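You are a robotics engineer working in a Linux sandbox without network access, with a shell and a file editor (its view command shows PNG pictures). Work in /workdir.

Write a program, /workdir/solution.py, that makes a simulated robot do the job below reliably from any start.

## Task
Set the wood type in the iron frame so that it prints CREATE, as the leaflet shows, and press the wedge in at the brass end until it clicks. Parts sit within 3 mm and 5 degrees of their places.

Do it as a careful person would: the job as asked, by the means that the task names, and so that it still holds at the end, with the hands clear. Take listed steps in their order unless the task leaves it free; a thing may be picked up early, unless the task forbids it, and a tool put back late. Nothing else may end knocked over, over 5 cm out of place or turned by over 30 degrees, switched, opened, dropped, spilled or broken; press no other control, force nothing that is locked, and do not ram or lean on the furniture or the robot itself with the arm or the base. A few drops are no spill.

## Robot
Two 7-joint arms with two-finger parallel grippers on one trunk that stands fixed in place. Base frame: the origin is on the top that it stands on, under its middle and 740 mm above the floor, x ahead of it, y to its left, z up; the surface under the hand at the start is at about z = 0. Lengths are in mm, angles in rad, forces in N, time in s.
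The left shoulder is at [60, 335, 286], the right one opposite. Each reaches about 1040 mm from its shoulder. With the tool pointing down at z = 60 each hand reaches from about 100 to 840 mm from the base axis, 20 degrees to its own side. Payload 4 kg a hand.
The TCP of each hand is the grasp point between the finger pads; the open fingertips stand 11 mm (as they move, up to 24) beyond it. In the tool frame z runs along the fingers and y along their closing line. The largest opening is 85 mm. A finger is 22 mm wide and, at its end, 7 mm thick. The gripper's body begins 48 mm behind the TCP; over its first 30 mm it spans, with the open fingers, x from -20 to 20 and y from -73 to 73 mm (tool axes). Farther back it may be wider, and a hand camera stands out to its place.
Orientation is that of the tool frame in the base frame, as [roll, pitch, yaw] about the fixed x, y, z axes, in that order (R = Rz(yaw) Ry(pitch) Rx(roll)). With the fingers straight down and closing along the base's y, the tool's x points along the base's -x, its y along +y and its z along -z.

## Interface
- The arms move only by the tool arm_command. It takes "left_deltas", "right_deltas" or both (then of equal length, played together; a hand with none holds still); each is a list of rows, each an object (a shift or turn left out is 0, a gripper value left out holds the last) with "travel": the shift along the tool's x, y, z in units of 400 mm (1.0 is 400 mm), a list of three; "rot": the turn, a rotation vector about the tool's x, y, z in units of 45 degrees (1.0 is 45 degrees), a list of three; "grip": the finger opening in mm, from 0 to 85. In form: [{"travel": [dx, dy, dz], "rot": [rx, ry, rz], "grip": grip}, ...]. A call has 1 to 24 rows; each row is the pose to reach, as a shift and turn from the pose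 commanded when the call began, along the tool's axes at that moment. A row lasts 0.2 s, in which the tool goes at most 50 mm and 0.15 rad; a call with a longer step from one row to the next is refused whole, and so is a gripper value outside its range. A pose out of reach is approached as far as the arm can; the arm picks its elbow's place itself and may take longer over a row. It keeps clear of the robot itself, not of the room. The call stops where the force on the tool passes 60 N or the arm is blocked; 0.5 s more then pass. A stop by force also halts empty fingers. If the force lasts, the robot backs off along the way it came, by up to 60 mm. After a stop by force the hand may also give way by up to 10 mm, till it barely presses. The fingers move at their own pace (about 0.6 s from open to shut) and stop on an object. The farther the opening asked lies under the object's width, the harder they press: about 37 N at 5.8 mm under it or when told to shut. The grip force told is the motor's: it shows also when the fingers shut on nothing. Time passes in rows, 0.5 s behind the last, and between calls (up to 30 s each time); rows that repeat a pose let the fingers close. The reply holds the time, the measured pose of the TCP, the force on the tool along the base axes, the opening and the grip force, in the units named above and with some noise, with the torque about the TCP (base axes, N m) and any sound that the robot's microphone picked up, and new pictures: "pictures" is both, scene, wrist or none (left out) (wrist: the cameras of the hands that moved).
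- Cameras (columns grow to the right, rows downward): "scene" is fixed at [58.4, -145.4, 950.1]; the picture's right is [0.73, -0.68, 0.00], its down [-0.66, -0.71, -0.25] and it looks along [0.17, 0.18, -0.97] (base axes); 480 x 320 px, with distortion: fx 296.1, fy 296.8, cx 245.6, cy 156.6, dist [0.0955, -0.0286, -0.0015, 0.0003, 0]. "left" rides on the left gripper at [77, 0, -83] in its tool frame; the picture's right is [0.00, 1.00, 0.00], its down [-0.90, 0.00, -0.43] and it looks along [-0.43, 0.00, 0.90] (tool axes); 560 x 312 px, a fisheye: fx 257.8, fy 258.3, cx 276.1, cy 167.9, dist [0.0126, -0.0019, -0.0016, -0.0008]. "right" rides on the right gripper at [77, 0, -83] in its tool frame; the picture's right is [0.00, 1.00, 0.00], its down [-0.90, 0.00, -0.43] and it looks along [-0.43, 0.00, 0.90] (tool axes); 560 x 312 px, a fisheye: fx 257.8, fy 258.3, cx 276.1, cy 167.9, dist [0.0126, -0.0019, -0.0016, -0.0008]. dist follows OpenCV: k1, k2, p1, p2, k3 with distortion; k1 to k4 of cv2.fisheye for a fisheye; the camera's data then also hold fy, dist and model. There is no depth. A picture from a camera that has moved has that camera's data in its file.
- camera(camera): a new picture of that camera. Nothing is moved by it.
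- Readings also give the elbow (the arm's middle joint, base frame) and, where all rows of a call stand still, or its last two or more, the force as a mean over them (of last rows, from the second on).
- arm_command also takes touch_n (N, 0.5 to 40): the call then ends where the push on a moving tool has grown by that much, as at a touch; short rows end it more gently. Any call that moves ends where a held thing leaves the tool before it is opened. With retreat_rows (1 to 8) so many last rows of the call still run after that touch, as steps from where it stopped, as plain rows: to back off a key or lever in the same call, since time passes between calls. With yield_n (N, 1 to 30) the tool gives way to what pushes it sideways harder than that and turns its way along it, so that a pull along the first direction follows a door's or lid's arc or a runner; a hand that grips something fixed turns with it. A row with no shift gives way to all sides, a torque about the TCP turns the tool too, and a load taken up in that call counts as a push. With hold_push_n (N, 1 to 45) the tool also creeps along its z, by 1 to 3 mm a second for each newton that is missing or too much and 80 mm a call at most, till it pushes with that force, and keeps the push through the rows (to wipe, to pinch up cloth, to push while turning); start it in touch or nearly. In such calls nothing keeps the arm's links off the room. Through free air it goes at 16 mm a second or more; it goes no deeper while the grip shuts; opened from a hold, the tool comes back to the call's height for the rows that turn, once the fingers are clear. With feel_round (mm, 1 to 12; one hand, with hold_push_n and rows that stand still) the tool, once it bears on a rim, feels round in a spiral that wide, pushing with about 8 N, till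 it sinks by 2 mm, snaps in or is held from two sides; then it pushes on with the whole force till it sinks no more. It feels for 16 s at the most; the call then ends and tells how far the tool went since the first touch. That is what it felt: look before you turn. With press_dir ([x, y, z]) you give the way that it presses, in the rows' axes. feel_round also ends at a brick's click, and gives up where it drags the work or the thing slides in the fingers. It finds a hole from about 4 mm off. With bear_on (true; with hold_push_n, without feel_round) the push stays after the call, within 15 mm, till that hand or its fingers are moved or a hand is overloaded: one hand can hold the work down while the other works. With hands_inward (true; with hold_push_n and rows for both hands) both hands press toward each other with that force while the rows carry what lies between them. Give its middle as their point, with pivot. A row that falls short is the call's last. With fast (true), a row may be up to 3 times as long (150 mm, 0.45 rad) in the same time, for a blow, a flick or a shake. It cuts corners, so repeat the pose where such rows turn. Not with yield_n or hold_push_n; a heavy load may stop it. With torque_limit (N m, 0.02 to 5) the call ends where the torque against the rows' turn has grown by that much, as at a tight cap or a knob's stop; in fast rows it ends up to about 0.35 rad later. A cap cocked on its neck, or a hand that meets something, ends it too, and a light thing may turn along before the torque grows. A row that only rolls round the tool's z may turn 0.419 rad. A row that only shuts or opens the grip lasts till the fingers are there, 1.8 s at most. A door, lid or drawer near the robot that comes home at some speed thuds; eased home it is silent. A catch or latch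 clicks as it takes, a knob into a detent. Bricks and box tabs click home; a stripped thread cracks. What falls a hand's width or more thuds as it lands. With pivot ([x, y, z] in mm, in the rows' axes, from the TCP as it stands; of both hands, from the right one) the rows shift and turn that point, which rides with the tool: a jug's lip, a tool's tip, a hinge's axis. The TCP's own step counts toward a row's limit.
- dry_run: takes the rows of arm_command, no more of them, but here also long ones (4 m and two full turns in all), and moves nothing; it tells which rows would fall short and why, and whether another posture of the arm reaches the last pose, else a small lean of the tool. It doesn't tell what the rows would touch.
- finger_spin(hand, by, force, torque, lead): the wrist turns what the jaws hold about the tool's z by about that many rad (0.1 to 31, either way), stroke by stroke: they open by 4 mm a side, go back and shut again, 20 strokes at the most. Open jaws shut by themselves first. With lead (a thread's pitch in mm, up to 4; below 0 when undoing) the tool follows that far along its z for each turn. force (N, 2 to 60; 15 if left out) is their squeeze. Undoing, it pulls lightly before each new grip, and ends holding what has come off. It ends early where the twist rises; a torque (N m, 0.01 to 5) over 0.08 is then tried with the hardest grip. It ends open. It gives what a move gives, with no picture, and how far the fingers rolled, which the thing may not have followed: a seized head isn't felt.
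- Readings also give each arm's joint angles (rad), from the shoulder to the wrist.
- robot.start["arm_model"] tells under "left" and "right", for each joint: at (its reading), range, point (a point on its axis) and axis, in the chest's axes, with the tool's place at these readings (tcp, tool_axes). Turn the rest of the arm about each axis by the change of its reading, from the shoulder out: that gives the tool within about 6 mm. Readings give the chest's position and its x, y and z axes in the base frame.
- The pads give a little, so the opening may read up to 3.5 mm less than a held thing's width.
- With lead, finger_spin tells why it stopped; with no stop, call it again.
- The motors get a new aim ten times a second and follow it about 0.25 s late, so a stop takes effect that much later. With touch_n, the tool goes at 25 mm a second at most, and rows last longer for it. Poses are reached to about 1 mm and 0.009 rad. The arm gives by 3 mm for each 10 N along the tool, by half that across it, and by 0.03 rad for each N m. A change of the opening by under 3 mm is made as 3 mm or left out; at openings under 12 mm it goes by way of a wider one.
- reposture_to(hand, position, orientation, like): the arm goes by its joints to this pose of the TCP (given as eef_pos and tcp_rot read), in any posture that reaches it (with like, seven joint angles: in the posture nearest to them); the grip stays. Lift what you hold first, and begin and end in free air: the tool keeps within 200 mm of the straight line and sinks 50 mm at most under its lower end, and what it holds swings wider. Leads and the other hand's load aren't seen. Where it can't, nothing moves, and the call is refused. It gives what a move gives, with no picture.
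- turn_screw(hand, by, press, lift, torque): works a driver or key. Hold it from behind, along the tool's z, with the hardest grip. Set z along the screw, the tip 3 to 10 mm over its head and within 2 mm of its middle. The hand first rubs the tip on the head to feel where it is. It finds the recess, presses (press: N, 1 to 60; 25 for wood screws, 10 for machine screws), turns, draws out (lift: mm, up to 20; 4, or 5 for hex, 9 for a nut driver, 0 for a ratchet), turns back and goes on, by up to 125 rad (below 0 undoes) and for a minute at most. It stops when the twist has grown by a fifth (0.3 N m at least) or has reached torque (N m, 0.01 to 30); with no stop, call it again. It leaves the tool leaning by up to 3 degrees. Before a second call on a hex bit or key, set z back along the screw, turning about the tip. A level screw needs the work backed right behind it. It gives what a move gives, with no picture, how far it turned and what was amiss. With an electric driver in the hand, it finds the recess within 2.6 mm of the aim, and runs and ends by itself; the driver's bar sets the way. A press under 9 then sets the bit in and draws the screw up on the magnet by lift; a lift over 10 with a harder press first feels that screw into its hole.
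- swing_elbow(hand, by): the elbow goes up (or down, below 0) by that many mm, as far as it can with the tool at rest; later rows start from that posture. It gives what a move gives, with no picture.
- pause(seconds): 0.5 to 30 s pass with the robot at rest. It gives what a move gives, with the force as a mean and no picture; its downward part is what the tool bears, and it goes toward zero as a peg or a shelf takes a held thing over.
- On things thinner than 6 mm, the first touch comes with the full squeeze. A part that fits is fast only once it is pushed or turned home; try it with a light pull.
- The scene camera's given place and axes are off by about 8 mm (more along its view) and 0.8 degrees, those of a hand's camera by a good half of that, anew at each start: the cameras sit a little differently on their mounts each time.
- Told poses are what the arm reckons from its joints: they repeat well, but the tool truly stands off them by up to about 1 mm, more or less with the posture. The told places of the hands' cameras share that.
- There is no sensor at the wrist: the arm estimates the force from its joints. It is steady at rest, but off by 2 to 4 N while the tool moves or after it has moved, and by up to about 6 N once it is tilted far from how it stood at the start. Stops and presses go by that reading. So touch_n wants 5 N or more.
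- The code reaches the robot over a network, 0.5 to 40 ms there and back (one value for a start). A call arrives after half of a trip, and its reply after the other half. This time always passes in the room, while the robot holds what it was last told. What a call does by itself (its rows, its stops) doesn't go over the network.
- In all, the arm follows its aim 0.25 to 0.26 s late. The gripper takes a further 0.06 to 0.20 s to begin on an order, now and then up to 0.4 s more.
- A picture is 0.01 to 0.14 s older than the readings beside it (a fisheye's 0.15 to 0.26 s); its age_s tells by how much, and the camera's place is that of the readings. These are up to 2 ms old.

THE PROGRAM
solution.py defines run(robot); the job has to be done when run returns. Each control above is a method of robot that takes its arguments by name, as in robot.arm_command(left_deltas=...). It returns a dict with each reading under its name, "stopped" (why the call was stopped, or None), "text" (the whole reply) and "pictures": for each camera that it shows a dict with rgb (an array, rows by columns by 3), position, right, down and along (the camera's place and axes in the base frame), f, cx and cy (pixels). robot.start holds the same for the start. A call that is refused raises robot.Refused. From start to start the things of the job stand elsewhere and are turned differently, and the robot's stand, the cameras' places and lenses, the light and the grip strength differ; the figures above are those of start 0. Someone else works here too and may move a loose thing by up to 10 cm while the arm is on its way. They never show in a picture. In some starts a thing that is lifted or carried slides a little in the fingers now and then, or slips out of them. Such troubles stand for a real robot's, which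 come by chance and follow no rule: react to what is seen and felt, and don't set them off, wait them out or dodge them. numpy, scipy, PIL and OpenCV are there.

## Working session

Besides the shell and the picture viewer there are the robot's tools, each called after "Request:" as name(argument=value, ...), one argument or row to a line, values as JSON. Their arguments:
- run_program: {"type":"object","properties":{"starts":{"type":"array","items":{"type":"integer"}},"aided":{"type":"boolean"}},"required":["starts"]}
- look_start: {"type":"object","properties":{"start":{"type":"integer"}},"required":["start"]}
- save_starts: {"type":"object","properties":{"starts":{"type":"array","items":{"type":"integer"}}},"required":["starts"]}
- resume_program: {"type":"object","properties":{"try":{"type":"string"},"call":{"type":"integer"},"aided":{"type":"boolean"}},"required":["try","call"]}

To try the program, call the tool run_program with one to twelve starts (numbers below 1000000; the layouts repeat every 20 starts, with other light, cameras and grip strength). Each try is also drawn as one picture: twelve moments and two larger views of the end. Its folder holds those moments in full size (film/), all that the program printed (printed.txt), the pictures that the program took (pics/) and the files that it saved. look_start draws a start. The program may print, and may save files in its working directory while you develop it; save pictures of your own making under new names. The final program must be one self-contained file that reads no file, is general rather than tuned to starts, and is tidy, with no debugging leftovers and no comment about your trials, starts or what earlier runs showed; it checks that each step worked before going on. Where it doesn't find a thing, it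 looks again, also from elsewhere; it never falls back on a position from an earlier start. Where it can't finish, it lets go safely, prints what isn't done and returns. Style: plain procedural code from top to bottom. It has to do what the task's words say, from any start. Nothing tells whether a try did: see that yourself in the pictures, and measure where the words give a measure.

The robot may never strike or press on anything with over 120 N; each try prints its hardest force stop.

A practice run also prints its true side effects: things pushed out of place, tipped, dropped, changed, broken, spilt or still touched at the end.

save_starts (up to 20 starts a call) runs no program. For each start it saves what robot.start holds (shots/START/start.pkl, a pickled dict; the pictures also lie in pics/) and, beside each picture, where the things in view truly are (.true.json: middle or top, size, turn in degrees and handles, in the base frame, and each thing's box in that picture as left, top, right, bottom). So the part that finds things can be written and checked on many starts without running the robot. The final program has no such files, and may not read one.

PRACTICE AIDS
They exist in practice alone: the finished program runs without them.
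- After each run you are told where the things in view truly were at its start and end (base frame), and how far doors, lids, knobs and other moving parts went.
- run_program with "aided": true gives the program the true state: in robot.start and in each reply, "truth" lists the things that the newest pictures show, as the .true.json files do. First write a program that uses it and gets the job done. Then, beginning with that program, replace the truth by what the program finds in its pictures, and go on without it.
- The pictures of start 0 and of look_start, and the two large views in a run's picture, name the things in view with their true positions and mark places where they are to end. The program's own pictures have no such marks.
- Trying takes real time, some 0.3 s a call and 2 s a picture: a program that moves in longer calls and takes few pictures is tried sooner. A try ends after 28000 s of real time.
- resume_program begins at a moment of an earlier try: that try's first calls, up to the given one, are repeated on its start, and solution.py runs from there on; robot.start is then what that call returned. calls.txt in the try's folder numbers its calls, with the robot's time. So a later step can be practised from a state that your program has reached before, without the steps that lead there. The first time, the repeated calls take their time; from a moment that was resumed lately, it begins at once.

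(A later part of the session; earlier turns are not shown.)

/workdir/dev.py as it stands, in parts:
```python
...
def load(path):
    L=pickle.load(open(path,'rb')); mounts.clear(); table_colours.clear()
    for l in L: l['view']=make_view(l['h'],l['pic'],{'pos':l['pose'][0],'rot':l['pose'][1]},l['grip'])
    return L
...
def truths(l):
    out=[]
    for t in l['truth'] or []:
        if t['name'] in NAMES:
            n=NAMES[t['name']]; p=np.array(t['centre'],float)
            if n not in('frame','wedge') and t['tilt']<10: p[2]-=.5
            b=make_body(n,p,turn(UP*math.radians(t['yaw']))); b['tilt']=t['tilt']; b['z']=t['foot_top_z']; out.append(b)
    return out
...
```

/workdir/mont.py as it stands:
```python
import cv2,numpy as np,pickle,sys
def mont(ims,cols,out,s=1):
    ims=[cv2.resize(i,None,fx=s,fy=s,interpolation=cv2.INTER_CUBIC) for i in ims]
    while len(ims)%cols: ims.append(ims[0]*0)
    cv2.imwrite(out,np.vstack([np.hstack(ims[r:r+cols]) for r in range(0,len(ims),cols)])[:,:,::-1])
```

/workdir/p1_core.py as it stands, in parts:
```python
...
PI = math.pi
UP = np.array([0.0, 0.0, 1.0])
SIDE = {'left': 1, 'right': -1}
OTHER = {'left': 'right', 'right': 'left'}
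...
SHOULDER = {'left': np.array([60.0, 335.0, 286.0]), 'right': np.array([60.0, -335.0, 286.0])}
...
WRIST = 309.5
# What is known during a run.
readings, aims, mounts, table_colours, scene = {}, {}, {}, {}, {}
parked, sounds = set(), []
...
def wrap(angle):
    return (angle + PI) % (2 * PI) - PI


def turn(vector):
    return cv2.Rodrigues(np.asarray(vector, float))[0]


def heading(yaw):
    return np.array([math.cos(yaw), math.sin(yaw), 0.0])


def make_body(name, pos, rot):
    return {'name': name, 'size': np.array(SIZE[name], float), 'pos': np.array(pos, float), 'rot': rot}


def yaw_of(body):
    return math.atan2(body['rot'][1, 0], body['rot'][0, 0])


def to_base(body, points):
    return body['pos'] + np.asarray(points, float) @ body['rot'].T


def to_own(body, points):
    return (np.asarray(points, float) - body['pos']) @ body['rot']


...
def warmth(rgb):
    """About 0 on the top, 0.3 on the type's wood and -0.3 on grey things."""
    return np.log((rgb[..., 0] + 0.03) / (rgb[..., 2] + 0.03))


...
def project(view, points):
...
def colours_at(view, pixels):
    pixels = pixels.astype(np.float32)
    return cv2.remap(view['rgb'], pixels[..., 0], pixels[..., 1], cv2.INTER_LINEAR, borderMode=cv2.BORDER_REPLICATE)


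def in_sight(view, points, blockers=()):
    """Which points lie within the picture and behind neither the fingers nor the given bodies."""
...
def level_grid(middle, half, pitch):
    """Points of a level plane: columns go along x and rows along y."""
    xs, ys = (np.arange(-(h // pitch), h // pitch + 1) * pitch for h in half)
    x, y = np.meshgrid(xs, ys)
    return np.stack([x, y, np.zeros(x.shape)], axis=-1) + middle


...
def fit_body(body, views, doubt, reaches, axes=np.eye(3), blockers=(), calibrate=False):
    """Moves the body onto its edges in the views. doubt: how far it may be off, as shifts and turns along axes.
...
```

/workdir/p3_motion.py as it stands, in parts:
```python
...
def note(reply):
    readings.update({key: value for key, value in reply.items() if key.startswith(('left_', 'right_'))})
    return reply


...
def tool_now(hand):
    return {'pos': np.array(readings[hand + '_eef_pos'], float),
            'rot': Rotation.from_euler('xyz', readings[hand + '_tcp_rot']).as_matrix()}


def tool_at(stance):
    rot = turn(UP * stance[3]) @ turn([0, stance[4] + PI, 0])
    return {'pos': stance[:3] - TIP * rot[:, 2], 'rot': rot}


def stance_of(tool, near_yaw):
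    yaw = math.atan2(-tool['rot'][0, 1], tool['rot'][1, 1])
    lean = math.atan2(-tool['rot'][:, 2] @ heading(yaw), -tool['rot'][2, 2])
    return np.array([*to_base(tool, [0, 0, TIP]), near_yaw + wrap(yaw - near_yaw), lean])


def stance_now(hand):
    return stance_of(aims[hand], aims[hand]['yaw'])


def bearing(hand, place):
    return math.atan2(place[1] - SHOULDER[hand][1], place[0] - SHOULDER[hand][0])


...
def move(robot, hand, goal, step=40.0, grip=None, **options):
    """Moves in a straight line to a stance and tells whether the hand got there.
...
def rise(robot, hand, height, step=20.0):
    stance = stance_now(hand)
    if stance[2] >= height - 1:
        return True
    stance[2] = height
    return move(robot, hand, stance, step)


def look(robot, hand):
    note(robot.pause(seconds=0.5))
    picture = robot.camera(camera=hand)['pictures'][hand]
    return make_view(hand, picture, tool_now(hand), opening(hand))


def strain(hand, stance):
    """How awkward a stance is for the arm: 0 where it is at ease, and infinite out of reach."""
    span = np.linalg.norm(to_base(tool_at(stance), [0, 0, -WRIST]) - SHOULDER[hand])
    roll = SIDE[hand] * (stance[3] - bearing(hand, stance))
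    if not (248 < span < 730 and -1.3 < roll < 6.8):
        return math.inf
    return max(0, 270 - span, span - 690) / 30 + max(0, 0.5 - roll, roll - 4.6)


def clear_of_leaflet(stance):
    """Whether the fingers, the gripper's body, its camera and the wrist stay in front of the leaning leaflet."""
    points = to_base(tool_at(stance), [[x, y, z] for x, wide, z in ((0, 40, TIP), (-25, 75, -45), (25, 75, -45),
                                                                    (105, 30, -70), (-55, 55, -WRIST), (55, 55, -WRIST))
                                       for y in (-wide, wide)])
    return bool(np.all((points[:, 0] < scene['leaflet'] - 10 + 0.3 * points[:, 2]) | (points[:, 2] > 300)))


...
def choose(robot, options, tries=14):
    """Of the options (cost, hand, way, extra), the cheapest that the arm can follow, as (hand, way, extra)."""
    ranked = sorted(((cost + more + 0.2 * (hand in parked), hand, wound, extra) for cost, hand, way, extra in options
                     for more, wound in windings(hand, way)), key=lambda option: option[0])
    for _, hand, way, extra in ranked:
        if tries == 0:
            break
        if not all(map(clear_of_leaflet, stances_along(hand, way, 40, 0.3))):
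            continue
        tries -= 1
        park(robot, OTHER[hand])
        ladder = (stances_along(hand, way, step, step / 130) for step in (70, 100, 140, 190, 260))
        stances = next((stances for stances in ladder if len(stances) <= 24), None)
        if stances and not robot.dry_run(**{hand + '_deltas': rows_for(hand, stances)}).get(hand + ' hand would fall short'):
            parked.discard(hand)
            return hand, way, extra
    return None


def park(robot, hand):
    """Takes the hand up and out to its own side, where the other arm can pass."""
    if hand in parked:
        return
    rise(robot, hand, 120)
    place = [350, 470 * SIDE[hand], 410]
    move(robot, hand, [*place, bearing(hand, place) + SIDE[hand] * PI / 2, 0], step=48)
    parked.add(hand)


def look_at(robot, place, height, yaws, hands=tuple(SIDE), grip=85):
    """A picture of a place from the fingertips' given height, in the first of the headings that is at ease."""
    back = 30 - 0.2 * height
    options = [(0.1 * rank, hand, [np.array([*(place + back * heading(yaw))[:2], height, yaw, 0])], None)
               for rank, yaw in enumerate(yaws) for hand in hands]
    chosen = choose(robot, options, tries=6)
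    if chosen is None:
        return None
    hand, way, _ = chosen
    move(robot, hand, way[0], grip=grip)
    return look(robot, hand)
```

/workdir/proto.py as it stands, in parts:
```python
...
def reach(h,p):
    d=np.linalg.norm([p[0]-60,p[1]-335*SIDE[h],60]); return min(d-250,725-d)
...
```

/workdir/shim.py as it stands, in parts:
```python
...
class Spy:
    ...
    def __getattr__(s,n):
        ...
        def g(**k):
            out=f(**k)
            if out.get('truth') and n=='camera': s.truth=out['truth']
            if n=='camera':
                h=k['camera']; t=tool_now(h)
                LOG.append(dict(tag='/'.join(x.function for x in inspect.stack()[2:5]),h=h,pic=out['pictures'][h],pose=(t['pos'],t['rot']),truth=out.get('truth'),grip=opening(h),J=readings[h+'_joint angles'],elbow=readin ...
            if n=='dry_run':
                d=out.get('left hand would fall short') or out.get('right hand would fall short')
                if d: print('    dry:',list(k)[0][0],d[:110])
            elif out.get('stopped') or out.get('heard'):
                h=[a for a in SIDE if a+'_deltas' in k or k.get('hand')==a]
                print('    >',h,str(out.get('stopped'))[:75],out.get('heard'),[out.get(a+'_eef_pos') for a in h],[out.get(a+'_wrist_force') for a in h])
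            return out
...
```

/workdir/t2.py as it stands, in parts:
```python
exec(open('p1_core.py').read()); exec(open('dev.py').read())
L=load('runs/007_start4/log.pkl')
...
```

View /workdir/runs/007_start4/film.png

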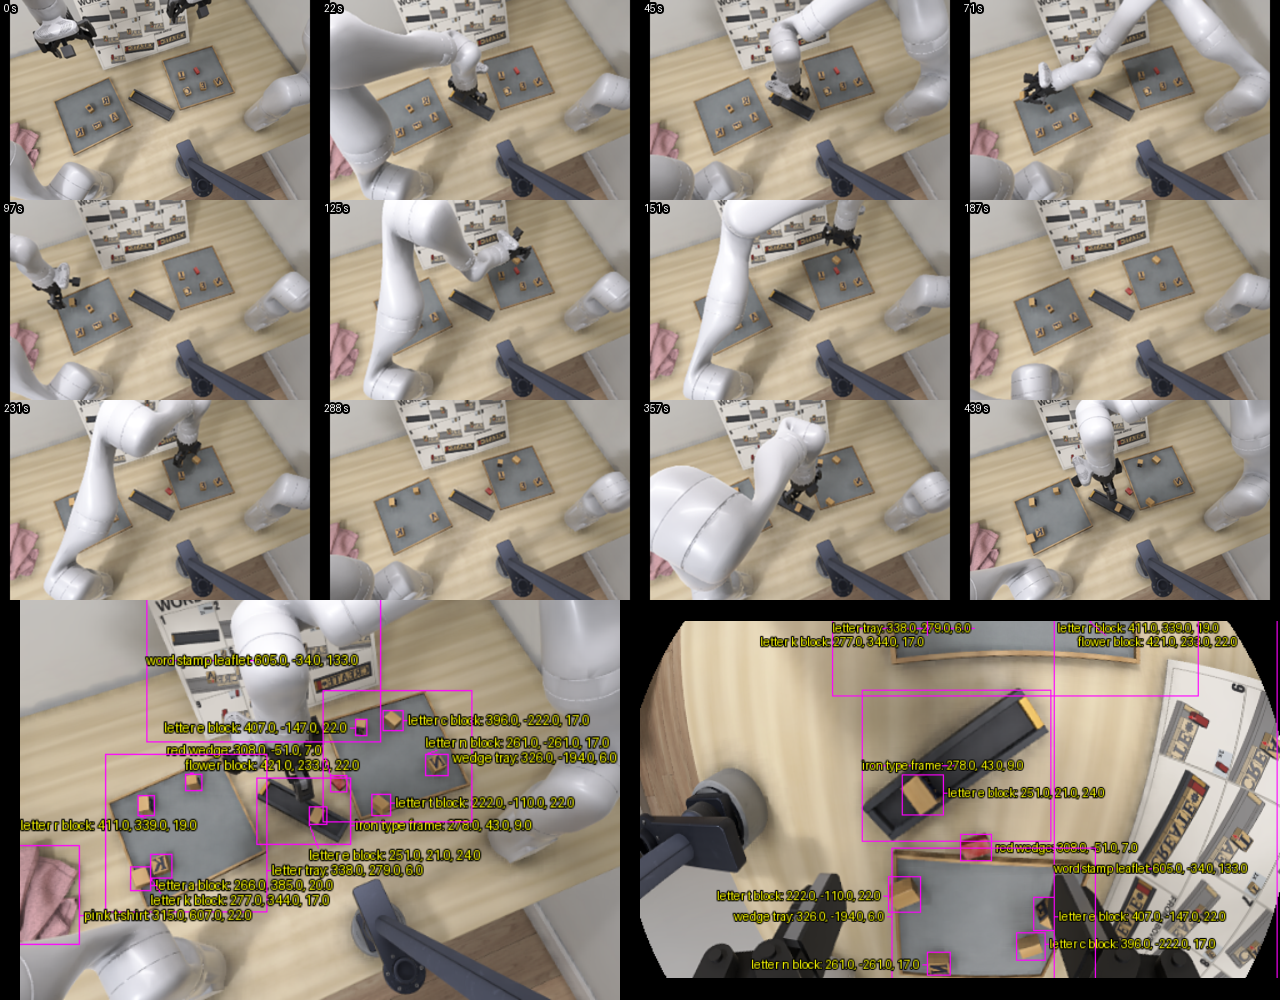

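```bash
cd /workdir && python - <<'E'
s=open('p3_motion.py').read()
a=s.index('def strain'); b=s.index('def clear_of_leaflet')
s=s[:a]+'''def strain(hand, stance):
    """How awkward a stance is for the arm: 0 where it is at ease, and infinite out of reach."""
    wrist = to_base(tool_at(stance), [0, 0, -WRIST])
    span = np.linalg.norm(wrist - SHOULDER[hand])
    roll = SIDE[hand] * (stance[3] - bearing(hand, stance))
    if not (248 < span < 730 and -1.3 < roll < 6.8 and wrist[0] > 90):
        return math.inf
    if stance[4] > 0.5 and not (span > 370 and abs(roll - PI) < 0.5 and wrist[0] > 210):
        return math.inf
    return max(0, 270 - span, span - 690, 170 - wrist[0]) / 30 + max(0, 0.5 - roll, roll - 4.6)


'''+s[b:]
s=s.replace('''        tries -= 1
        park(robot, OTHER[hand])
''','''        tries -= 1
        if not park(robot, OTHER[hand]):
            continue
''')
a=s.index('def park'); b=s.index('def look_at')
s=s[:a]+'''def park(robot, hand):
    """Takes the hand up and out to its own side, where the other arm can pass, and tells whether it is there."""
    if hand in parked:
        return True
    rise(robot, hand, 140)
    move(robot, hand, stance_now(hand) * [1, 1, 1, 1, 0])
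    place = [350, 470 * SIDE[hand], 410]
    stance = np.array([*place, bearing(hand, place) + SIDE[hand] * PI / 2, 0])
    there = move(robot, hand, stance, step=48)
    joints = readings[hand + '_joint angles']
    if not there or np.abs(np.subtract(joints, postures.setdefault(hand, joints))).max() > 0.8:
        rise(robot, hand, 250)
        tool = tool_at(stance)
        try:
            note(robot.reposture_to(hand=hand, position=tool['pos'].tolist(),
                                    orientation=Rotation.from_matrix(tool['rot']).as_euler('xyz').tolist(),
                                    like=list(postures.get(hand, robot.start[hand + '_joint angles']))))
            aims[hand] = dict(tool_now(hand), yaw=stance_of(tool_now(hand), stance[3])[3], count=1)
        except robot.Refused:
            pass
    if np.linalg.norm(stance_now(hand)[:3] - place) < 30:
        parked.add(hand)
    return hand in parked


'''+s[b:]
open('p3_motion.py','w').write(s)
s=open('p1_core.py').read()
s=s.replace("readings, aims, mounts, table_colours, scene = {}, {}, {}, {}, {}","readings, aims, postures, mounts, table_colours, scene = {}, {}, {}, {}, {}, {}")
open('p1_core.py','w').write(s)
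s=open('shim.py').read()
s=s.replace("            if n=='dry_run':","            if n=='reposture_to': print('    REPOSTURE',k['hand'],readings[k['hand']+'_joint angles'],out.get(k['hand']+'_joint angles'),out.get('stopped'))\n            if n=='dry_run':").replace("str(out.get('stopped'))[:75]","str(out.get('stopped'))[:95]")
open('shim.py','w').write(s)
E
cat > gather.py <<'E'

NAMES={'iron type frame':'frame','flower block':'flower','red wedge':'wedge',**{f'letter {c.lower()} block':c for c in 'CREATNK'}}
def run(robot):
    note(robot.start)
    for h in SIDE: aims[h]=dict(tool_now(h),yaw=0.,count=1)
    T=robot.start['truth']; scene['leaflet']=[t for t in T if 'leaflet' in t['name']][0]['centre'][0]-105
    for h in SIDE:
        rise(robot,h,330); move(robot,h,[300,170*SIDE[h],330,SIDE[h]*PI/2,0]); survey(robot,h); T=T+robot.truth
    B={}
    for t in T:
        if t['name'] in NAMES and 'centre' in t: n=NAMES[t['name']]; B[n+('' if n!='E' else 'L' if t['centre'][1]>0 else 'R')]=make_body(n,t['centre'],turn(UP*math.radians(t['yaw'])))
    tr={('left' if t['centre'][1]>0 else 'right'):make_body('frame',t['centre'],turn(UP*math.radians(t['yaw']))) for t in T if 'tray' in t['name'] and 'centre' in t}
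    f=B.pop('frame'); a=yaw_of(f)
    for h in SIDE:
        views=[(a,55,45),(a+PI/2,100,0),(a+PI,55,45),(a-PI/2,100,0)]
        for y,z,s in sorted(views,key=lambda v:(SIDE[h]*(v[0]-bearing(h,f['pos'])))%(2*PI)):
            calib(robot,f['pos']+s*heading(y),z,[y,y+.4,y-.4],[h])
        tray(robot,tr[h]['pos'],190,[SIDE[h]*PI/2,PI,0],[h])
    for n,b in sorted(B.items(),key=lambda kv:-kv[1]['pos'][1]):
        y=yaw_of(b); c=choose(robot,[(0,h,[np.array([*b['pos'][:2],65,y+fl,0])],None) for h in SIDE for fl in (0,PI)])
        if c: move(robot,c[0],c[1][0],grip=50); close(robot,c[0])
        else: print(n,'no plan')
    for h in SIDE: park(robot,h); print(h,readings[h+'_joint angles'],postures[h])
def calib(*a): return look_at(*a)
def tray(*a): return look_at(*a)
def survey(*a): return look(*a)
def close(*a): return look(*a)
E
cat p1_core.py p3_motion.py gather.py shim.py > solution.py
```

```text
(no output)
```

Request:
run_program(
  starts=[5,6,8,10,11,12,13,14],
  aided=true,
)

```text
start 5: the program ran to its end; ended at 115 s after 99 calls; force stops 0; side effects: none; picture: runs/008_start5/film.png
truly, at the start (base frame, mm): iron type frame middle [307.0, 49.0, 9.0], turned 138.0 degrees; letter c block middle [287.0, -153.0, 17.0], turned -92.0 degrees; letter r block middle [351.0, 277.0, 17.0], turned -106.0 degrees; letter e block middle [277.0, 355.0, 17.0], turned -6.0 degrees; letter a block middle [271.0, 284.0, 17.0], turned -92.0 degrees; letter t block middle [364.0, -166.0, 17.0], turned 74.0 degrees; letter e block middle [279.0, -225.0, 17.0], turned -110.0 degrees; flower block middle [359.0, 348.0, 17.0], turned -81.0 degrees; red wedge middle [356.0, -238.0, 16.0], turned -90.0 degrees; wedge tray middle [337.0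, -231.0, 6.0], turned -98.0 degrees; word stamp leaflet middle [611.0, 103.0, 133.0], turned -90.0 degrees; letter n block middle [267.0, -294.0, 17.0], turned -89.0 degrees; letter tray middle [339.0, 349.0, 6.0], turned -96.0 degrees; letter k block middle [291.0, 424.0, 17.0], turned -103.0 degrees
truly, at the end (base frame, mm): iron type frame middle [307.0, 49.0, 9.0], turned 138.0 degrees; letter c block middle [287.0, -153.0, 17.0], turned -92.0 degrees; letter r block middle [351.0, 277.0, 17.0], turned -106.0 degrees; letter e block middle [277.0, 355.0, 17.0], turned -6.0 degrees; letter a block middle [271.0, 284.0, 17.0], turned -92.0 degrees; letter t block middle [364.0, -166.0, 17.0], turned 74.0 degrees; letter e block middle [279.0, -225.0, 17.0], turned -110.0 degrees; flower block middle [359.0, 348.0, 17.0], turned -81.0 degrees; red wedge middle [356.0, -238.0, 16.0], turned -90.0 degrees; letter k block middle [291.0, 424.0, 17.0], turned -103.0 degrees; letter tray middle [339.0, 349.0, 6.0], turned -96.0 degrees
EL no plan
left [-0.553, 0.028, -0.101, 1.426, 0.002, 1.689, 1.587] [-0.019, 0.014, 0.447, 1.44, -0.007, 1.691, 1.599]
right [-0.445, 0.023, 0.01, 1.435, -0.003, 1.684, 1.592] [-0.496, 0.031, -0.042, 1.428, 0.002, 1.689, 1.588]
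pictures 21 cpu 1
..........................................................................................................................................................................................................................................................................................................................................................................................................................................................................................................................................................................................................................................................................................................................................................................................................................................................................................................................................................................................................................................................................................................................................................................................................................................................................................................................................................................................................................................................................................................

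start 6: the program ran to its end; ended at 136 s after 105 calls; force stops 0; side effects: none; picture: runs/008_start6/film.png
truly, at the start (base frame, mm): iron type frame middle [292.0, 65.0, 9.0], turned 88.0 degrees; letter c block middle [268.0, -176.0, 17.0], turned -82.0 degrees; letter r block middle [360.0, 275.0, 17.0], turned -95.0 degrees; letter e block middle [273.0, 337.0, 17.0], turned 5.0 degrees; letter a block middle [281.0, 266.0, 17.0], turned -81.0 degrees; letter t block middle [346.0, -176.0, 17.0], turned 84.0 degrees; letter e block middle [272.0, -248.0, 17.0], turned -100.0 degrees; flower block middle [354.0, 346.0, 17.0], turned -70.0 degrees; red wedge middle [350.0, -248.0, 16.0], turned -80.0 degrees; word stamp leaflet middle [584.0, 39.0, 133.0], turned -90.0 degrees; letter tray middle [334.0, 343.0, 6.0], turned -85.0 degrees; wedge tray middle [330.0, -244.0, 6.0], turned -88.0 degrees; letter k block middle [272.0, 407.0, 17.0], turned -92.0 degrees; letter n block middle [272.0, -318.0, 17.0], turned -79.0 degrees; pink t-shirt middle [315.0, 607.0, 22.0], its own corners (two of the hem, then the upper outer ends) [[338.0, 557.0, 3.0], [309.0, 611.0, 2.0], [377.0, 640.0, 1.0], [200.0, 563.0, 2.0]], the middle of its top edge [280.0, 652.0, 2.0], 22% lying open
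truly, at the end (base frame, mm): iron type frame middle [292.0, 65.0, 9.0], turned 88.0 degrees; letter c block middle [268.0, -176.0, 17.0], turned -82.0 degrees; letter r block middle [360.0, 275.0, 17.0], turned -95.0 degrees; letter e block middle [273.0, 337.0, 17.0], turned 5.0 degrees; letter a block middle [281.0, 266.0, 17.0], turned -81.0 degrees; letter t block middle [346.0, -176.0, 17.0], turned 84.0 degrees; letter e block middle [272.0, -248.0, 17.0], turned -100.0 degrees; flower block middle [354.0, 346.0, 17.0], turned -70.0 degrees; red wedge middle [350.0, -248.0, 16.0], turned -80.0 degrees; letter k block middle [272.0, 407.0, 17.0], turned -92.0 degrees; pink t-shirt middle [315.0, 607.0, 22.0], its own corners (two of the hem, then the upper outer ends) [[338.0, 557.0, 3.0], [309.0, 611.0, 2.0], [377.0, 640.0, 1.0], [200.0, 563.0, 2.0]], the middle of its top edge [280.0, 652.0, 2.0], 22% lying open; letter tray middle [334.0, 343.0, 6.0], turned -85.0 degrees; letter n block middle [272.0, -318.0, 17.0], turned -79.0 degrees
    REPOSTURE left [-1.438, 0.099, -1.089, 1.405, 0.084, 1.689, 1.499] [-0.56, 0.03, -0.108, 1.426, 0.0, 1.689, 1.59] None
left [-0.401, 0.014, 0.061, 1.442, -0.002, 1.681, 1.595] [-0.426, 0.023, 0.024, 1.433, 0.0, 1.686, 1.59]
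right [-0.604, 0.028, -0.161, 1.428, 0.009, 1.688, 1.581] [-0.398, 0.021, 0.047, 1.433, 0.007, 1.688, 1.58]
pictures 22 cpu 2
..........................................................................................................................................................................................................................................................................................................................................................................................................................................................................................................................................................................................................................................................................................................................................................................................................................................................................................................................................................................................................................................................................................................................................................................................................................................................................................................................................................................................................................................................................................................

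start 8: the program ran to its end; ended at 134 s after 109 calls; force stops 0; side effects: none; picture: runs/008_start8/film.png
truly, at the start (base frame, mm): iron type frame middle [260.0, 60.0, 9.0], turned 59.0 degrees; letter c block middle [271.0, -182.0, 17.0], turned -76.0 degrees; letter r block middle [359.0, 266.0, 17.0], turned -104.0 degrees; letter e block middle [281.0, 341.0, 17.0], turned -4.0 degrees; letter a block middle [279.0, 269.0, 17.0], turned -90.0 degrees; letter t block middle [348.0, -173.0, 17.0], turned 90.0 degrees; letter e block middle [283.0, -253.0, 17.0], turned -94.0 degrees; flower block middle [363.0, 338.0, 17.0], turned -79.0 degrees; red wedge middle [361.0, -244.0, 16.0], turned -74.0 degrees; letter tray middle [343.0, 337.0, 6.0], turned -94.0 degrees; word stamp leaflet middle [603.0, 26.0, 133.0], turned -92.0 degrees; letter k block middle [291.0, 411.0, 17.0], turned -101.0 degrees; wedge tray middle [340.0, -243.0, 6.0], turned -82.0 degrees; letter n block middle [291.0, -323.0, 17.0], turned -73.0 degrees
truly, at the end (base frame, mm): iron type frame middle [260.0, 60.0, 9.0], turned 59.0 degrees; letter c block middle [271.0, -182.0, 17.0], turned -76.0 degrees; letter r block middle [359.0, 266.0, 17.0], turned -104.0 degrees; letter e block middle [281.0, 341.0, 17.0], turned -4.0 degrees; letter a block middle [279.0, 269.0, 17.0], turned -90.0 degrees; letter t block middle [348.0, -173.0, 17.0], turned 90.0 degrees; letter e block middle [283.0, -253.0, 17.0], turned -94.0 degrees; flower block middle [363.0, 338.0, 17.0], turned -79.0 degrees; red wedge middle [361.0, -244.0, 16.0], turned -74.0 degrees; letter k block middle [291.0, 411.0, 17.0], turned -101.0 degrees; letter n block middle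 [291.0, -323.0, 17.0], turned -73.0 degrees; letter tray middle [343.0, 337.0, 6.0], turned -94.0 degrees
left [-0.23, 0.016, 0.236, 1.44, -0.009, 1.684, 1.602] [-0.433, 0.023, 0.021, 1.431, 0.0, 1.688, 1.588]
right [-0.089, 0.014, 0.375, 1.44, -0.007, 1.689, 1.602] [-0.089, 0.01, 0.37, 1.445, -0.007, 1.682, 1.595]
pictures 22 cpu 2
..........................................................................................................................................................................................................................................................................................................................................................................................................................................................................................................................................................................................................................................................................................................................................................................................................................................................................................................................................................................................................................................................................................................................................................................................................................................................................................................................................................................................................................................................................................................

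start 10: the program ran to its end; ended at 134 s after 105 calls; force stops 0; side effects: none; picture: runs/008_start10/film.png
truly, at the start (base frame, mm): iron type frame middle [321.0, 20.0, 9.0], turned -166.0 degrees; letter c block middle [269.0, -121.0, 17.0], turned -82.0 degrees; letter r block middle [355.0, 241.0, 17.0], turned -101.0 degrees; letter e block middle [274.0, 312.0, 17.0], turned -1.0 degrees; letter a block middle [275.0, 240.0, 17.0], turned -87.0 degrees; letter t block middle [347.0, -119.0, 17.0], turned 84.0 degrees; letter e block middle [274.0, -192.0, 17.0], turned -100.0 degrees; flower block middle [356.0, 313.0, 17.0], turned -76.0 degrees; red wedge middle [352.0, -191.0, 16.0], turned -80.0 degrees; letter tray middle [336.0, 312.0, 6.0], turned -91.0 degrees; word stamp leaflet middle [611.0, 35.0, 133.0], turned -89.0 degrees; wedge tray middle [332.0, -188.0, 6.0], turned -88.0 degrees; letter k block middle [281.0, 382.0, 17.0], turned -98.0 degrees; letter n block middle [275.0, -262.0, 17.0], turned -79.0 degrees; pink t-shirt middle [315.0, 607.0, 22.0], its own corners (two of the hem, then the upper outer ends) [[338.0, 557.0, 3.0], [309.0, 611.0, 2.0], [377.0, 640.0, 1.0], [200.0, 563.0, 2.0]], the middle of its top edge [280.0, 652.0, 2.0], 22% lying open
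truly, at the end (base frame, mm): iron type frame middle [321.0, 20.0, 9.0], turned -166.0 degrees; letter c block middle [269.0, -121.0, 17.0], turned -82.0 degrees; letter r block middle [355.0, 241.0, 17.0], turned -101.0 degrees; letter e block middle [274.0, 312.0, 17.0], turned -1.0 degrees; letter a block middle [275.0, 240.0, 17.0], turned -87.0 degrees; letter t block middle [347.0, -119.0, 17.0], turned 84.0 degrees; letter e block middle [274.0, -192.0, 17.0], turned -100.0 degrees; flower block middle [356.0, 313.0, 17.0], turned -76.0 degrees; red wedge middle [352.0, -191.0, 16.0], turned -80.0 degrees; letter k block middle [281.0, 382.0, 17.0], turned -98.0 degrees; pink t-shirt middle [315.0, 607.0, 22.0], its own corners (two of the hem, then the upper outer ends) [[338.0, 557.0, 3.0], [309.0, 611.0, 2.0], [377.0, 640.0, 1.0], [200.0, 563.0, 2.0]], the middle of its top edge [280.0, 652.0, 2.0], 22% lying open
    REPOSTURE left [-1.543, 0.499, -1.817, 1.405, 0.499, 1.833, 0.97] [-1.012, 0.047, -0.592, 1.417, 0.03, 1.688, 1.564] None
left [-0.815, 0.033, -0.377, 1.424, 0.01, 1.686, 1.576] [-0.962, 0.049, -0.539, 1.412, 0.026, 1.691, 1.559]
right [0.342, 0.003, 0.806, 1.452, 0.0, 1.686, 1.604] [-0.384, 0.023, 0.077, 1.433, -0.003, 1.688, 1.595]
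pictures 22 cpu 2
..........................................................................................................................................................................................................................................................................................................................................................................................................................................................................................................................................................................................................................................................................................................................................................................................................................................................................................................................................................................................................................................................................................................................................................................................................................................................................................................................................................................................................................................................................................................

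start 11: the program ran to its end; ended at 105 s after 94 calls; force stops 0; side effects: none; picture: runs/008_start11/film.png
truly, at the start (base frame, mm): iron type frame middle [237.0, 19.0, 9.0], turned 130.0 degrees; letter c block middle [244.0, -162.0, 17.0], turned -85.0 degrees; letter r block middle [304.0, 216.0, 17.0], turned -107.0 degrees; letter e block middle [232.0, 296.0, 17.0], turned -7.0 degrees; letter a block middle [225.0, 224.0, 17.0], turned -93.0 degrees; letter t block middle [322.0, -165.0, 17.0], turned 81.0 degrees; letter e block middle [245.0, -234.0, 17.0], turned -103.0 degrees; flower block middle [314.0, 287.0, 17.0], turned -82.0 degrees; red wedge middle [323.0, -237.0, 16.0], turned -83.0 degrees; word stamp leaflet middle [566.0, 6.0, 133.0], turned -89.0 degrees; letter tray middle [293.0, 288.0, 6.0], turned -97.0 degrees; wedge tray middle [304.0, -233.0, 6.0], turned -91.0 degrees; letter k block middle [247.0, 365.0, 17.0], turned -104.0 degrees; letter n block middle [243.0, -304.0, 17.0], turned -82.0 degrees
truly, at the end (base frame, mm): iron type frame middle [237.0, 19.0, 9.0], turned 130.0 degrees; letter c block middle [244.0, -162.0, 17.0], turned -85.0 degrees; letter r block middle [304.0, 216.0, 17.0], turned -107.0 degrees; letter e block middle [232.0, 296.0, 17.0], turned -7.0 degrees; letter a block middle [225.0, 224.0, 17.0], turned -93.0 degrees; letter t block middle [322.0, -165.0, 17.0], turned 81.0 degrees; letter e block middle [245.0, -234.0, 17.0], turned -103.0 degrees; flower block middle [314.0, 287.0, 17.0], turned -82.0 degrees; red wedge middle [323.0, -237.0, 16.0], turned -83.0 degrees; pink t-shirt middle [265.0, 557.0, 22.0], its own corners (two of the hem, then the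 upper outer ends) [[288.0, 506.0, 3.0], [259.0, 561.0, 2.0], [327.0, 589.0, 1.0], [150.0, 513.0, 2.0]], the middle of its top edge [230.0, 602.0, 2.0], 22% lying open; letter k block middle [247.0, 365.0, 17.0], turned -104.0 degrees
K no plan
left [0.127, 0.012, 0.597, 1.445, -0.01, 1.689, 1.607] [0.054, 0.016, 0.524, 1.443, -0.007, 1.689, 1.604]
right [0.059, 0.014, 0.522, 1.443, -0.005, 1.688, 1.595] [-0.628, 0.035, -0.178, 1.421, 0.005, 1.695, 1.588]
pictures 21 cpu 1
..........................................................................................................................................................................................................................................................................................................................................................................................................................................................................................................................................................................................................................................................................................................................................................................................................................................................................................................................................................................................................................................................................................................................................................................................................................................................................................................................................................................................................................................................................................................

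start 12: the program ran to its end; ended at 107 s after 101 calls; force stops 0; side effects: none; picture: runs/008_start12/film.png
truly, at the start (base frame, mm): iron type frame middle [211.0, 48.0, 9.0], turned 19.0 degrees; letter c block middle [232.0, -152.0, 17.0], turned -79.0 degrees; letter r block middle [308.0, 184.0, 17.0], turned -104.0 degrees; letter e block middle [231.0, 260.0, 17.0], turned -4.0 degrees; letter a block middle [228.0, 188.0, 17.0], turned -90.0 degrees; letter t block middle [310.0, -148.0, 17.0], turned 87.0 degrees; letter e block middle [240.0, -224.0, 17.0], turned -97.0 degrees; flower block middle [313.0, 256.0, 17.0], turned -79.0 degrees; red wedge middle [318.0, -219.0, 16.0], turned -77.0 degrees; word stamp leaflet middle [561.0, -13.0, 133.0], turned -90.0 degrees; letter tray middle [293.0, 255.0, 6.0], turned -94.0 degrees; letter k block middle [242.0, 329.0, 17.0], turned -101.0 degrees; wedge tray middle [298.0, -217.0, 6.0], turned -85.0 degrees; letter n block middle [244.0, -294.0, 17.0], turned -76.0 degrees
truly, at the end (base frame, mm): iron type frame middle [211.0, 48.0, 9.0], turned 19.0 degrees; letter c block middle [232.0, -152.0, 17.0], turned -79.0 degrees; letter r block middle [308.0, 184.0, 17.0], turned -104.0 degrees; letter e block middle [231.0, 260.0, 17.0], turned -4.0 degrees; letter a block middle [228.0, 188.0, 17.0], turned -90.0 degrees; letter t block middle [310.0, -148.0, 17.0], turned 87.0 degrees; letter e block middle [240.0, -224.0, 17.0], turned -97.0 degrees; flower block middle [313.0, 256.0, 17.0], turned -79.0 degrees; red wedge middle [318.0, -219.0, 16.0], turned -77.0 degrees; pink t-shirt middle [265.0, 557.0, 22.0], its own corners (two of the hem, then the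 upper outer ends) [[288.0, 507.0, 3.0], [259.0, 561.0, 2.0], [327.0, 590.0, 1.0], [150.0, 513.0, 2.0]], the middle of its top edge [230.0, 602.0, 2.0], 22% lying open
    dry: l row 7, 8 (row 7: the arm would meet the robot's body; short by 0.0 mm and 0.314 rad; another posture of the ar
    dry: l row 6, 7 (row 6: the arm would meet the robot's body; short by 1.0 mm and 0.524 rad; another posture of the ar
    dry: l row 7 (row 7: the arm would meet the robot's body; short by 0.0 mm and 0.105 rad; another posture of the arm r
left [0.466, 0.003, 0.937, 1.457, 0.0, 1.684, 1.604] [0.377, 0.007, 0.843, 1.45, -0.003, 1.689, 1.607]
right [0.079, 0.012, 0.543, 1.443, -0.007, 1.689, 1.602] [-0.386, 0.026, 0.079, 1.429, -0.007, 1.691, 1.599]
pictures 22 cpu 2
..........................................................................................................................................................................................................................................................................................................................................................................................................................................................................................................................................................................................................................................................................................................................................................................................................................................................................................................................................................................................................................................................................................................................................................................................................................................................................................................................................................................................................................................................................................................

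start 13: the program ran to its end; ended at 104 s after 98 calls; force stops 0; side effects: none; picture: runs/008_start13/film.png
truly, at the start (base frame, mm): iron type frame middle [265.0, 5.0, 9.0], turned -137.0 degrees; letter c block middle [229.0, -161.0, 17.0], turned -83.0 degrees; letter r block middle [314.0, 217.0, 17.0], turned -94.0 degrees; letter e block middle [226.0, 279.0, 17.0], turned 6.0 degrees; letter a block middle [235.0, 208.0, 17.0], turned -80.0 degrees; letter t block middle [307.0, -161.0, 17.0], turned 83.0 degrees; letter e block middle [232.0, -233.0, 17.0], turned -101.0 degrees; flower block middle [307.0, 289.0, 17.0], turned -69.0 degrees; red wedge middle [310.0, -233.0, 16.0], turned -81.0 degrees; word stamp leaflet middle [543.0, 46.0, 133.0], turned -88.0 degrees; letter tray middle [287.0, 285.0, 6.0], turned -84.0 degrees; letter k block middle [225.0, 349.0, 17.0], turned -91.0 degrees; wedge tray middle [290.0, -230.0, 6.0], turned -89.0 degrees; letter n block middle [231.0, -303.0, 17.0], turned -80.0 degrees
truly, at the end (base frame, mm): iron type frame middle [265.0, 5.0, 9.0], turned -137.0 degrees; letter c block middle [229.0, -161.0, 17.0], turned -83.0 degrees; letter r block middle [314.0, 217.0, 17.0], turned -94.0 degrees; letter e block middle [226.0, 279.0, 17.0], turned 6.0 degrees; letter a block middle [235.0, 208.0, 17.0], turned -80.0 degrees; letter t block middle [307.0, -161.0, 17.0], turned 83.0 degrees; letter e block middle [232.0, -233.0, 17.0], turned -101.0 degrees; flower block middle [307.0, 289.0, 17.0], turned -69.0 degrees; red wedge middle [310.0, -233.0, 16.0], turned -81.0 degrees; pink t-shirt middle [265.0, 557.0, 22.0], its own corners (two of the hem, then the upper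 outer ends) [[288.0, 507.0, 3.0], [259.0, 561.0, 2.0], [327.0, 590.0, 1.0], [150.0, 513.0, 2.0]], the middle of its top edge [230.0, 602.0, 2.0], 22% lying open
left [0.265, 0.009, 0.731, 1.45, -0.003, 1.689, 1.606] [0.136, 0.007, 0.604, 1.449, -0.005, 1.686, 1.6]
right [0.188, 0.007, 0.649, 1.45, -0.002, 1.684, 1.599] [-0.483, 0.03, -0.037, 1.422, 0.003, 1.695, 1.587]
pictures 22 cpu 1
..........................................................................................................................................................................................................................................................................................................................................................................................................................................................................................................................................................................................................................................................................................................................................................................................................................................................................................................................................................................................................................................................................................................................................................................................................................................................................................................................................................................................................................................................................................................

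start 14: the program ran to its end; ended at 104 s after 94 calls; force stops 0; side effects: none; picture: runs/008_start14/film.png
truly, at the start (base frame, mm): iron type frame middle [279.0, 19.0, 9.0], turned -49.0 degrees; letter c block middle [240.0, -162.0, 17.0], turned -82.0 degrees; letter r block middle [294.0, 223.0, 17.0], turned -104.0 degrees; letter e block middle [217.0, 299.0, 17.0], turned -4.0 degrees; letter a block middle [214.0, 227.0, 17.0], turned -90.0 degrees; letter t block middle [318.0, -161.0, 17.0], turned 84.0 degrees; letter e block middle [245.0, -234.0, 17.0], turned -100.0 degrees; flower block middle [299.0, 295.0, 17.0], turned -79.0 degrees; red wedge middle [323.0, -233.0, 16.0], turned -80.0 degrees; word stamp leaflet middle [555.0, 42.0, 133.0], turned -87.0 degrees; wedge tray middle [303.0, -230.0, 6.0], turned -88.0 degrees; letter tray middle [279.0, 294.0, 6.0], turned -94.0 degrees; letter n block middle [245.0, -304.0, 17.0], turned -79.0 degrees; letter k block middle [228.0, 368.0, 17.0], turned -101.0 degrees
truly, at the end (base frame, mm): iron type frame middle [279.0, 19.0, 9.0], turned -49.0 degrees; letter c block middle [240.0, -162.0, 17.0], turned -82.0 degrees; letter r block middle [294.0, 223.0, 17.0], turned -104.0 degrees; letter e block middle [217.0, 299.0, 17.0], turned -4.0 degrees; letter a block middle [214.0, 227.0, 17.0], turned -90.0 degrees; letter t block middle [318.0, -161.0, 17.0], turned 84.0 degrees; letter e block middle [245.0, -234.0, 17.0], turned -100.0 degrees; flower block middle [299.0, 295.0, 17.0], turned -79.0 degrees; red wedge middle [323.0, -233.0, 16.0], turned -80.0 degrees; pink t-shirt middle [265.0, 557.0, 22.0], its own corners (two of the hem, then the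 upper outer ends) [[288.0, 507.0, 3.0], [259.0, 561.0, 2.0], [327.0, 590.0, 1.0], [150.0, 513.0, 2.0]], the middle of its top edge [230.0, 602.0, 2.0], 22% lying open; letter k block middle [228.0, 368.0, 17.0], turned -101.0 degrees
K no plan
left [0.182, 0.005, 0.646, 1.454, -0.003, 1.682, 1.602] [0.115, 0.01, 0.583, 1.443, -0.005, 1.691, 1.606]
right [-0.12, 0.014, 0.34, 1.442, -0.003, 1.688, 1.597] [-0.456, 0.024, -0.007, 1.431, 0.002, 1.686, 1.587]
pictures 21 cpu 2
..........................................................................................................................................................................................................................................................................................................................................................................................................................................................................................................................................................................................................................................................................................................................................................................................................................................................................................................................................................................................................................................................................................................................................................................................................................................................................................................................................................................................................................................................................................................
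```

```bash
cd /workdir && cat > t2.py <<'E'
exec(open('p1_core.py').read()); exec(open('dev.py').read())
ims=[]
for s in (5,6,12,13):
    L=load(f'runs/008_start{s}/log.pkl')
    row=[]
    for l in L[:2]:
        v=l['view']; g=level_grid([330,50,6],(270,460),3); c=colours_at(v,project(v,g)); ok=in_sight(v,g)
        w=np.clip(warmth(c)*200+128,0,255)
        row+= [np.clip(c*170*(0.4+0.6*ok[...,None]),0,255).astype(np.uint8), np.dstack([w]*3).astype(np.uint8)]
    ims+=row
mont(ims,8,'tmp/a.png',1)
E
python t2.py
```

```text
(no output)
```

View /workdir/tmp/a.png

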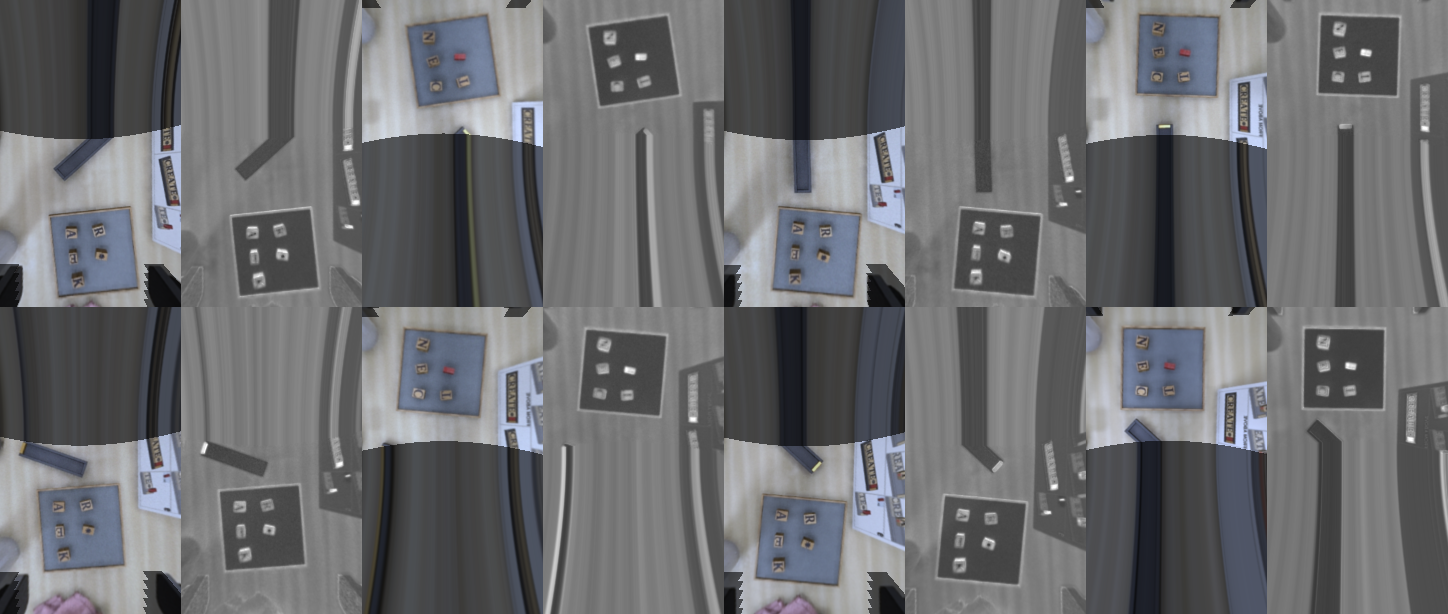

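```bash
cd /workdir && cat > t1.py <<'E'
exec(open('p1_core.py').read()); exec(open('dev.py').read())
rng=np.random.default_rng(0)
for run in sorted(glob.glob('runs/00[78]*/log.pkl')):
    L=load(run); F={}
    for h in SIDE:
        V=[l for l in L if l['h']==h and '/calib' in l['tag']]; f0=[b for b in truths(V[0]) if b['name']=='frame'][0]; f0['pos'][2]=9
        res=[]
        for k in range(4):
            mounts[h]=np.zeros(6); g=dict(f0,pos=f0['pos']+[*rng.normal(0,5,2),0],rot=turn(UP*rng.normal(0,.02))@f0['rot'])
            t=time.time(); f=fit_body(g,[l['view'] for l in V],[10,10,0,0,0,.1],[24,16,10,6,4,3,3],calibrate=True); res.append(f['match'])
        per=[fit_body(f,[l['view']],[3,3,0,0,0,.05],[3,2,2]) for l in V]
        print(run[9:17],h[0],len(V),mounts[h][:3].round(1),(mounts[h][3:]*1000).round(),'err',(f['pos']-f0['pos'])[:2].round(1),'%.1f'%math.degrees(wrap(yaw_of(f)-yaw_of(f0))),np.round(res,2),' '.join('(%.1f %.1f)'%(*to_own(f,p['pos'])[:2],) for p in per))
E
python t1.py
```

```text
start4/l l 4 [-0.5 -2.   3.8] [ 0. 17. -6.] err [1.2 0.2] 0.1 [0.91 0.91 0.92 0.91] (0.1 -0.1) (-0.2 0.1) (0.0 -0.4) (-0.1 0.1)
start4/l r 4 [ 2.9 -3.7  3.6] [-10.  11.  -8.] err [0.3 0.5] -0.0 [0.93 0.94 0.94 0.94] (-0.0 -0.0) (0.0 0.0) (0.0 0.0) (-0.0 -0.1)
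start9/l l 4 [-0.4  0.4 -1.3] [-3.  4. -2.] err [-0.5 -0.3] 0.4 [0.93 0.93 0.93 0.93] (-0.0 -0.0) (0.0 -0.1) (-0.2 0.0) (0.1 0.1)
start9/l r 4 [-3.4 -1.8  5.4] [ 7.  3. -3.] err [-0.1 -1.2] 0.4 [0.93 0.67 0.93 0.93] (0.1 -0.1) (0.0 0.2) (-0.2 -0.1) (0.0 0.0)
start10/ l 4 [-0.5  1.8 -3.5] [  1.  -7. -16.] err [-0.7  0.4] 0.6 [0.93 0.93 0.93 0.93] (0.2 -0.1) (0.0 0.1) (-0.2 -0.0) (-0.0 0.2)
start10/ r 4 [ 1.4 -0.7 -5.1] [ 0. -2. -1.] err [-0.9 -0.5] 0.0 [0.93 0.93 0.93 0.93] (0.3 -0.0) (-0.1 0.2) (0.0 -0.0) (-0.1 -0.0)
start11/ l 4 [-0.1  1.2 -3.9] [ 4.  4. -6.] err [-0.1  0.1] 0.5 [0.94 0.94 0.94 0.94] (-0.1 0.0) (0.1 -0.3) (-0.1 0.0) (0.1 -0.1)
start11/ r 4 [-3.1 -0.8  3.3] [  3.  -1. -10.] err [-0.3 -1. ] 0.1 [0.95 0.95 0.95 0.95] (-0.1 -0.0) (0.1 -0.0) (-0.1 -0.0) (0.1 0.0)
start12/ l 4 [-4.3  2.8 -1.9] [  3.  67. -80.] err [-0.1 -0.7] 5.8 [0.93 0.93 0.93 0.8 ] (-0.1 -0.1) (0.1 0.1) (-0.1 -0.0) (-0.0 0.0)
start12/ r 4 [ 2.5 -1.   3.8] [-9. -7.  4.] err [ 1.4 -0.1] 0.1 [0.92 0.92 0.92 0.92] (0.1 0.0) (-0.1 0.1) (0.1 0.0) (-0.0 0.1)
start13/ l 4 [ 1.2 -1.   8. ] [ 8.  3. -4.] err [-0.5 -0.4] -0.1 [0.95 0.95 0.95 0.95] (0.1 -0.0) (-0.0 0.0) (0.1 -0.2) (-0.1 0.0)
start13/ r 4 [-0.2  3.7  1.1] [ -0.   3. -11.] err [ 0.9 -0.4] 0.3 [0.94 0.94 0.66 0.94] (0.1 0.0) (-0.0 0.0) (-0.1 0.1) (0.0 -0.1)
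start14/ l 4 [ 5.4 -3.5  2.5] [-4.  4.  9.] err [1.1 0.5] -0.7 [0.93 0.93 0.93 0.93] (0.1 -0.0) (-0.0 0.1) (-0.1 0.0) (0.0 -0.1)
start14/ r 4 [ 3.1 -1.5 -0.8] [-3. -4. 14.] err [-1.   0.2] -0.3 [0.95 0.95 0.95 0.95] (-0.1 -0.1) (0.2 0.0) (-0.1 -0.1) (0.1 0.0)
start5/l l 4 [ 4.   2.7 -2.8] [-1. -3. -1.] err [-0.6  0.3] -0.0 [0.93 0.93 0.93 0.93] (-0.0 0.1) (-0.0 -0.1) (0.4 0.1) (-0.1 -0.2)
start5/l r 4 [0.1 0.1 4. ] [-1. 10.  9.] err [-0.6 -0.5] -0.8 [0.93 0.93 0.93 0.93] (-0.0 -0.0) (0.1 -0.0) (-0.1 0.2) (0.1 -0.0)
start6/l l 4 [-3.  -0.3  0.6] [ 4.  6. -4.] err [1.  0.7] 0.7 [0.94 0.94 0.94 0.94] (-0.1 0.0) (0.0 0.0) (-0.0 0.1) (0.1 -0.0)
start6/l r 4 [-5.8 -1.8 -8.6] [-1.  0. -5.] err [-0.3  1.4] 0.7 [0.92 0.92 0.92 0.92] (-0.0 -0.1) (0.0 0.0) (-0.0 -0.0) (0.1 0.0)
start8/l l 4 [-2.   4.4  2.4] [-6. -7. -1.] err [-0.4  0.5] -0.5 [0.95 0.56 0.95 0.95] (0.1 0.0) (-0.1 0.0) (0.1 -0.1) (-0.1 0.0)
start8/l r 4 [-3.   2.8  0.8] [  0.  -5. -19.] err [-2.7 -3.3] 1.0 [0.96 0.96 0.73 0.73] (-0.0 -0.0) (-0.0 0.0) (0.2 0.0) (0.0 -0.0)
```

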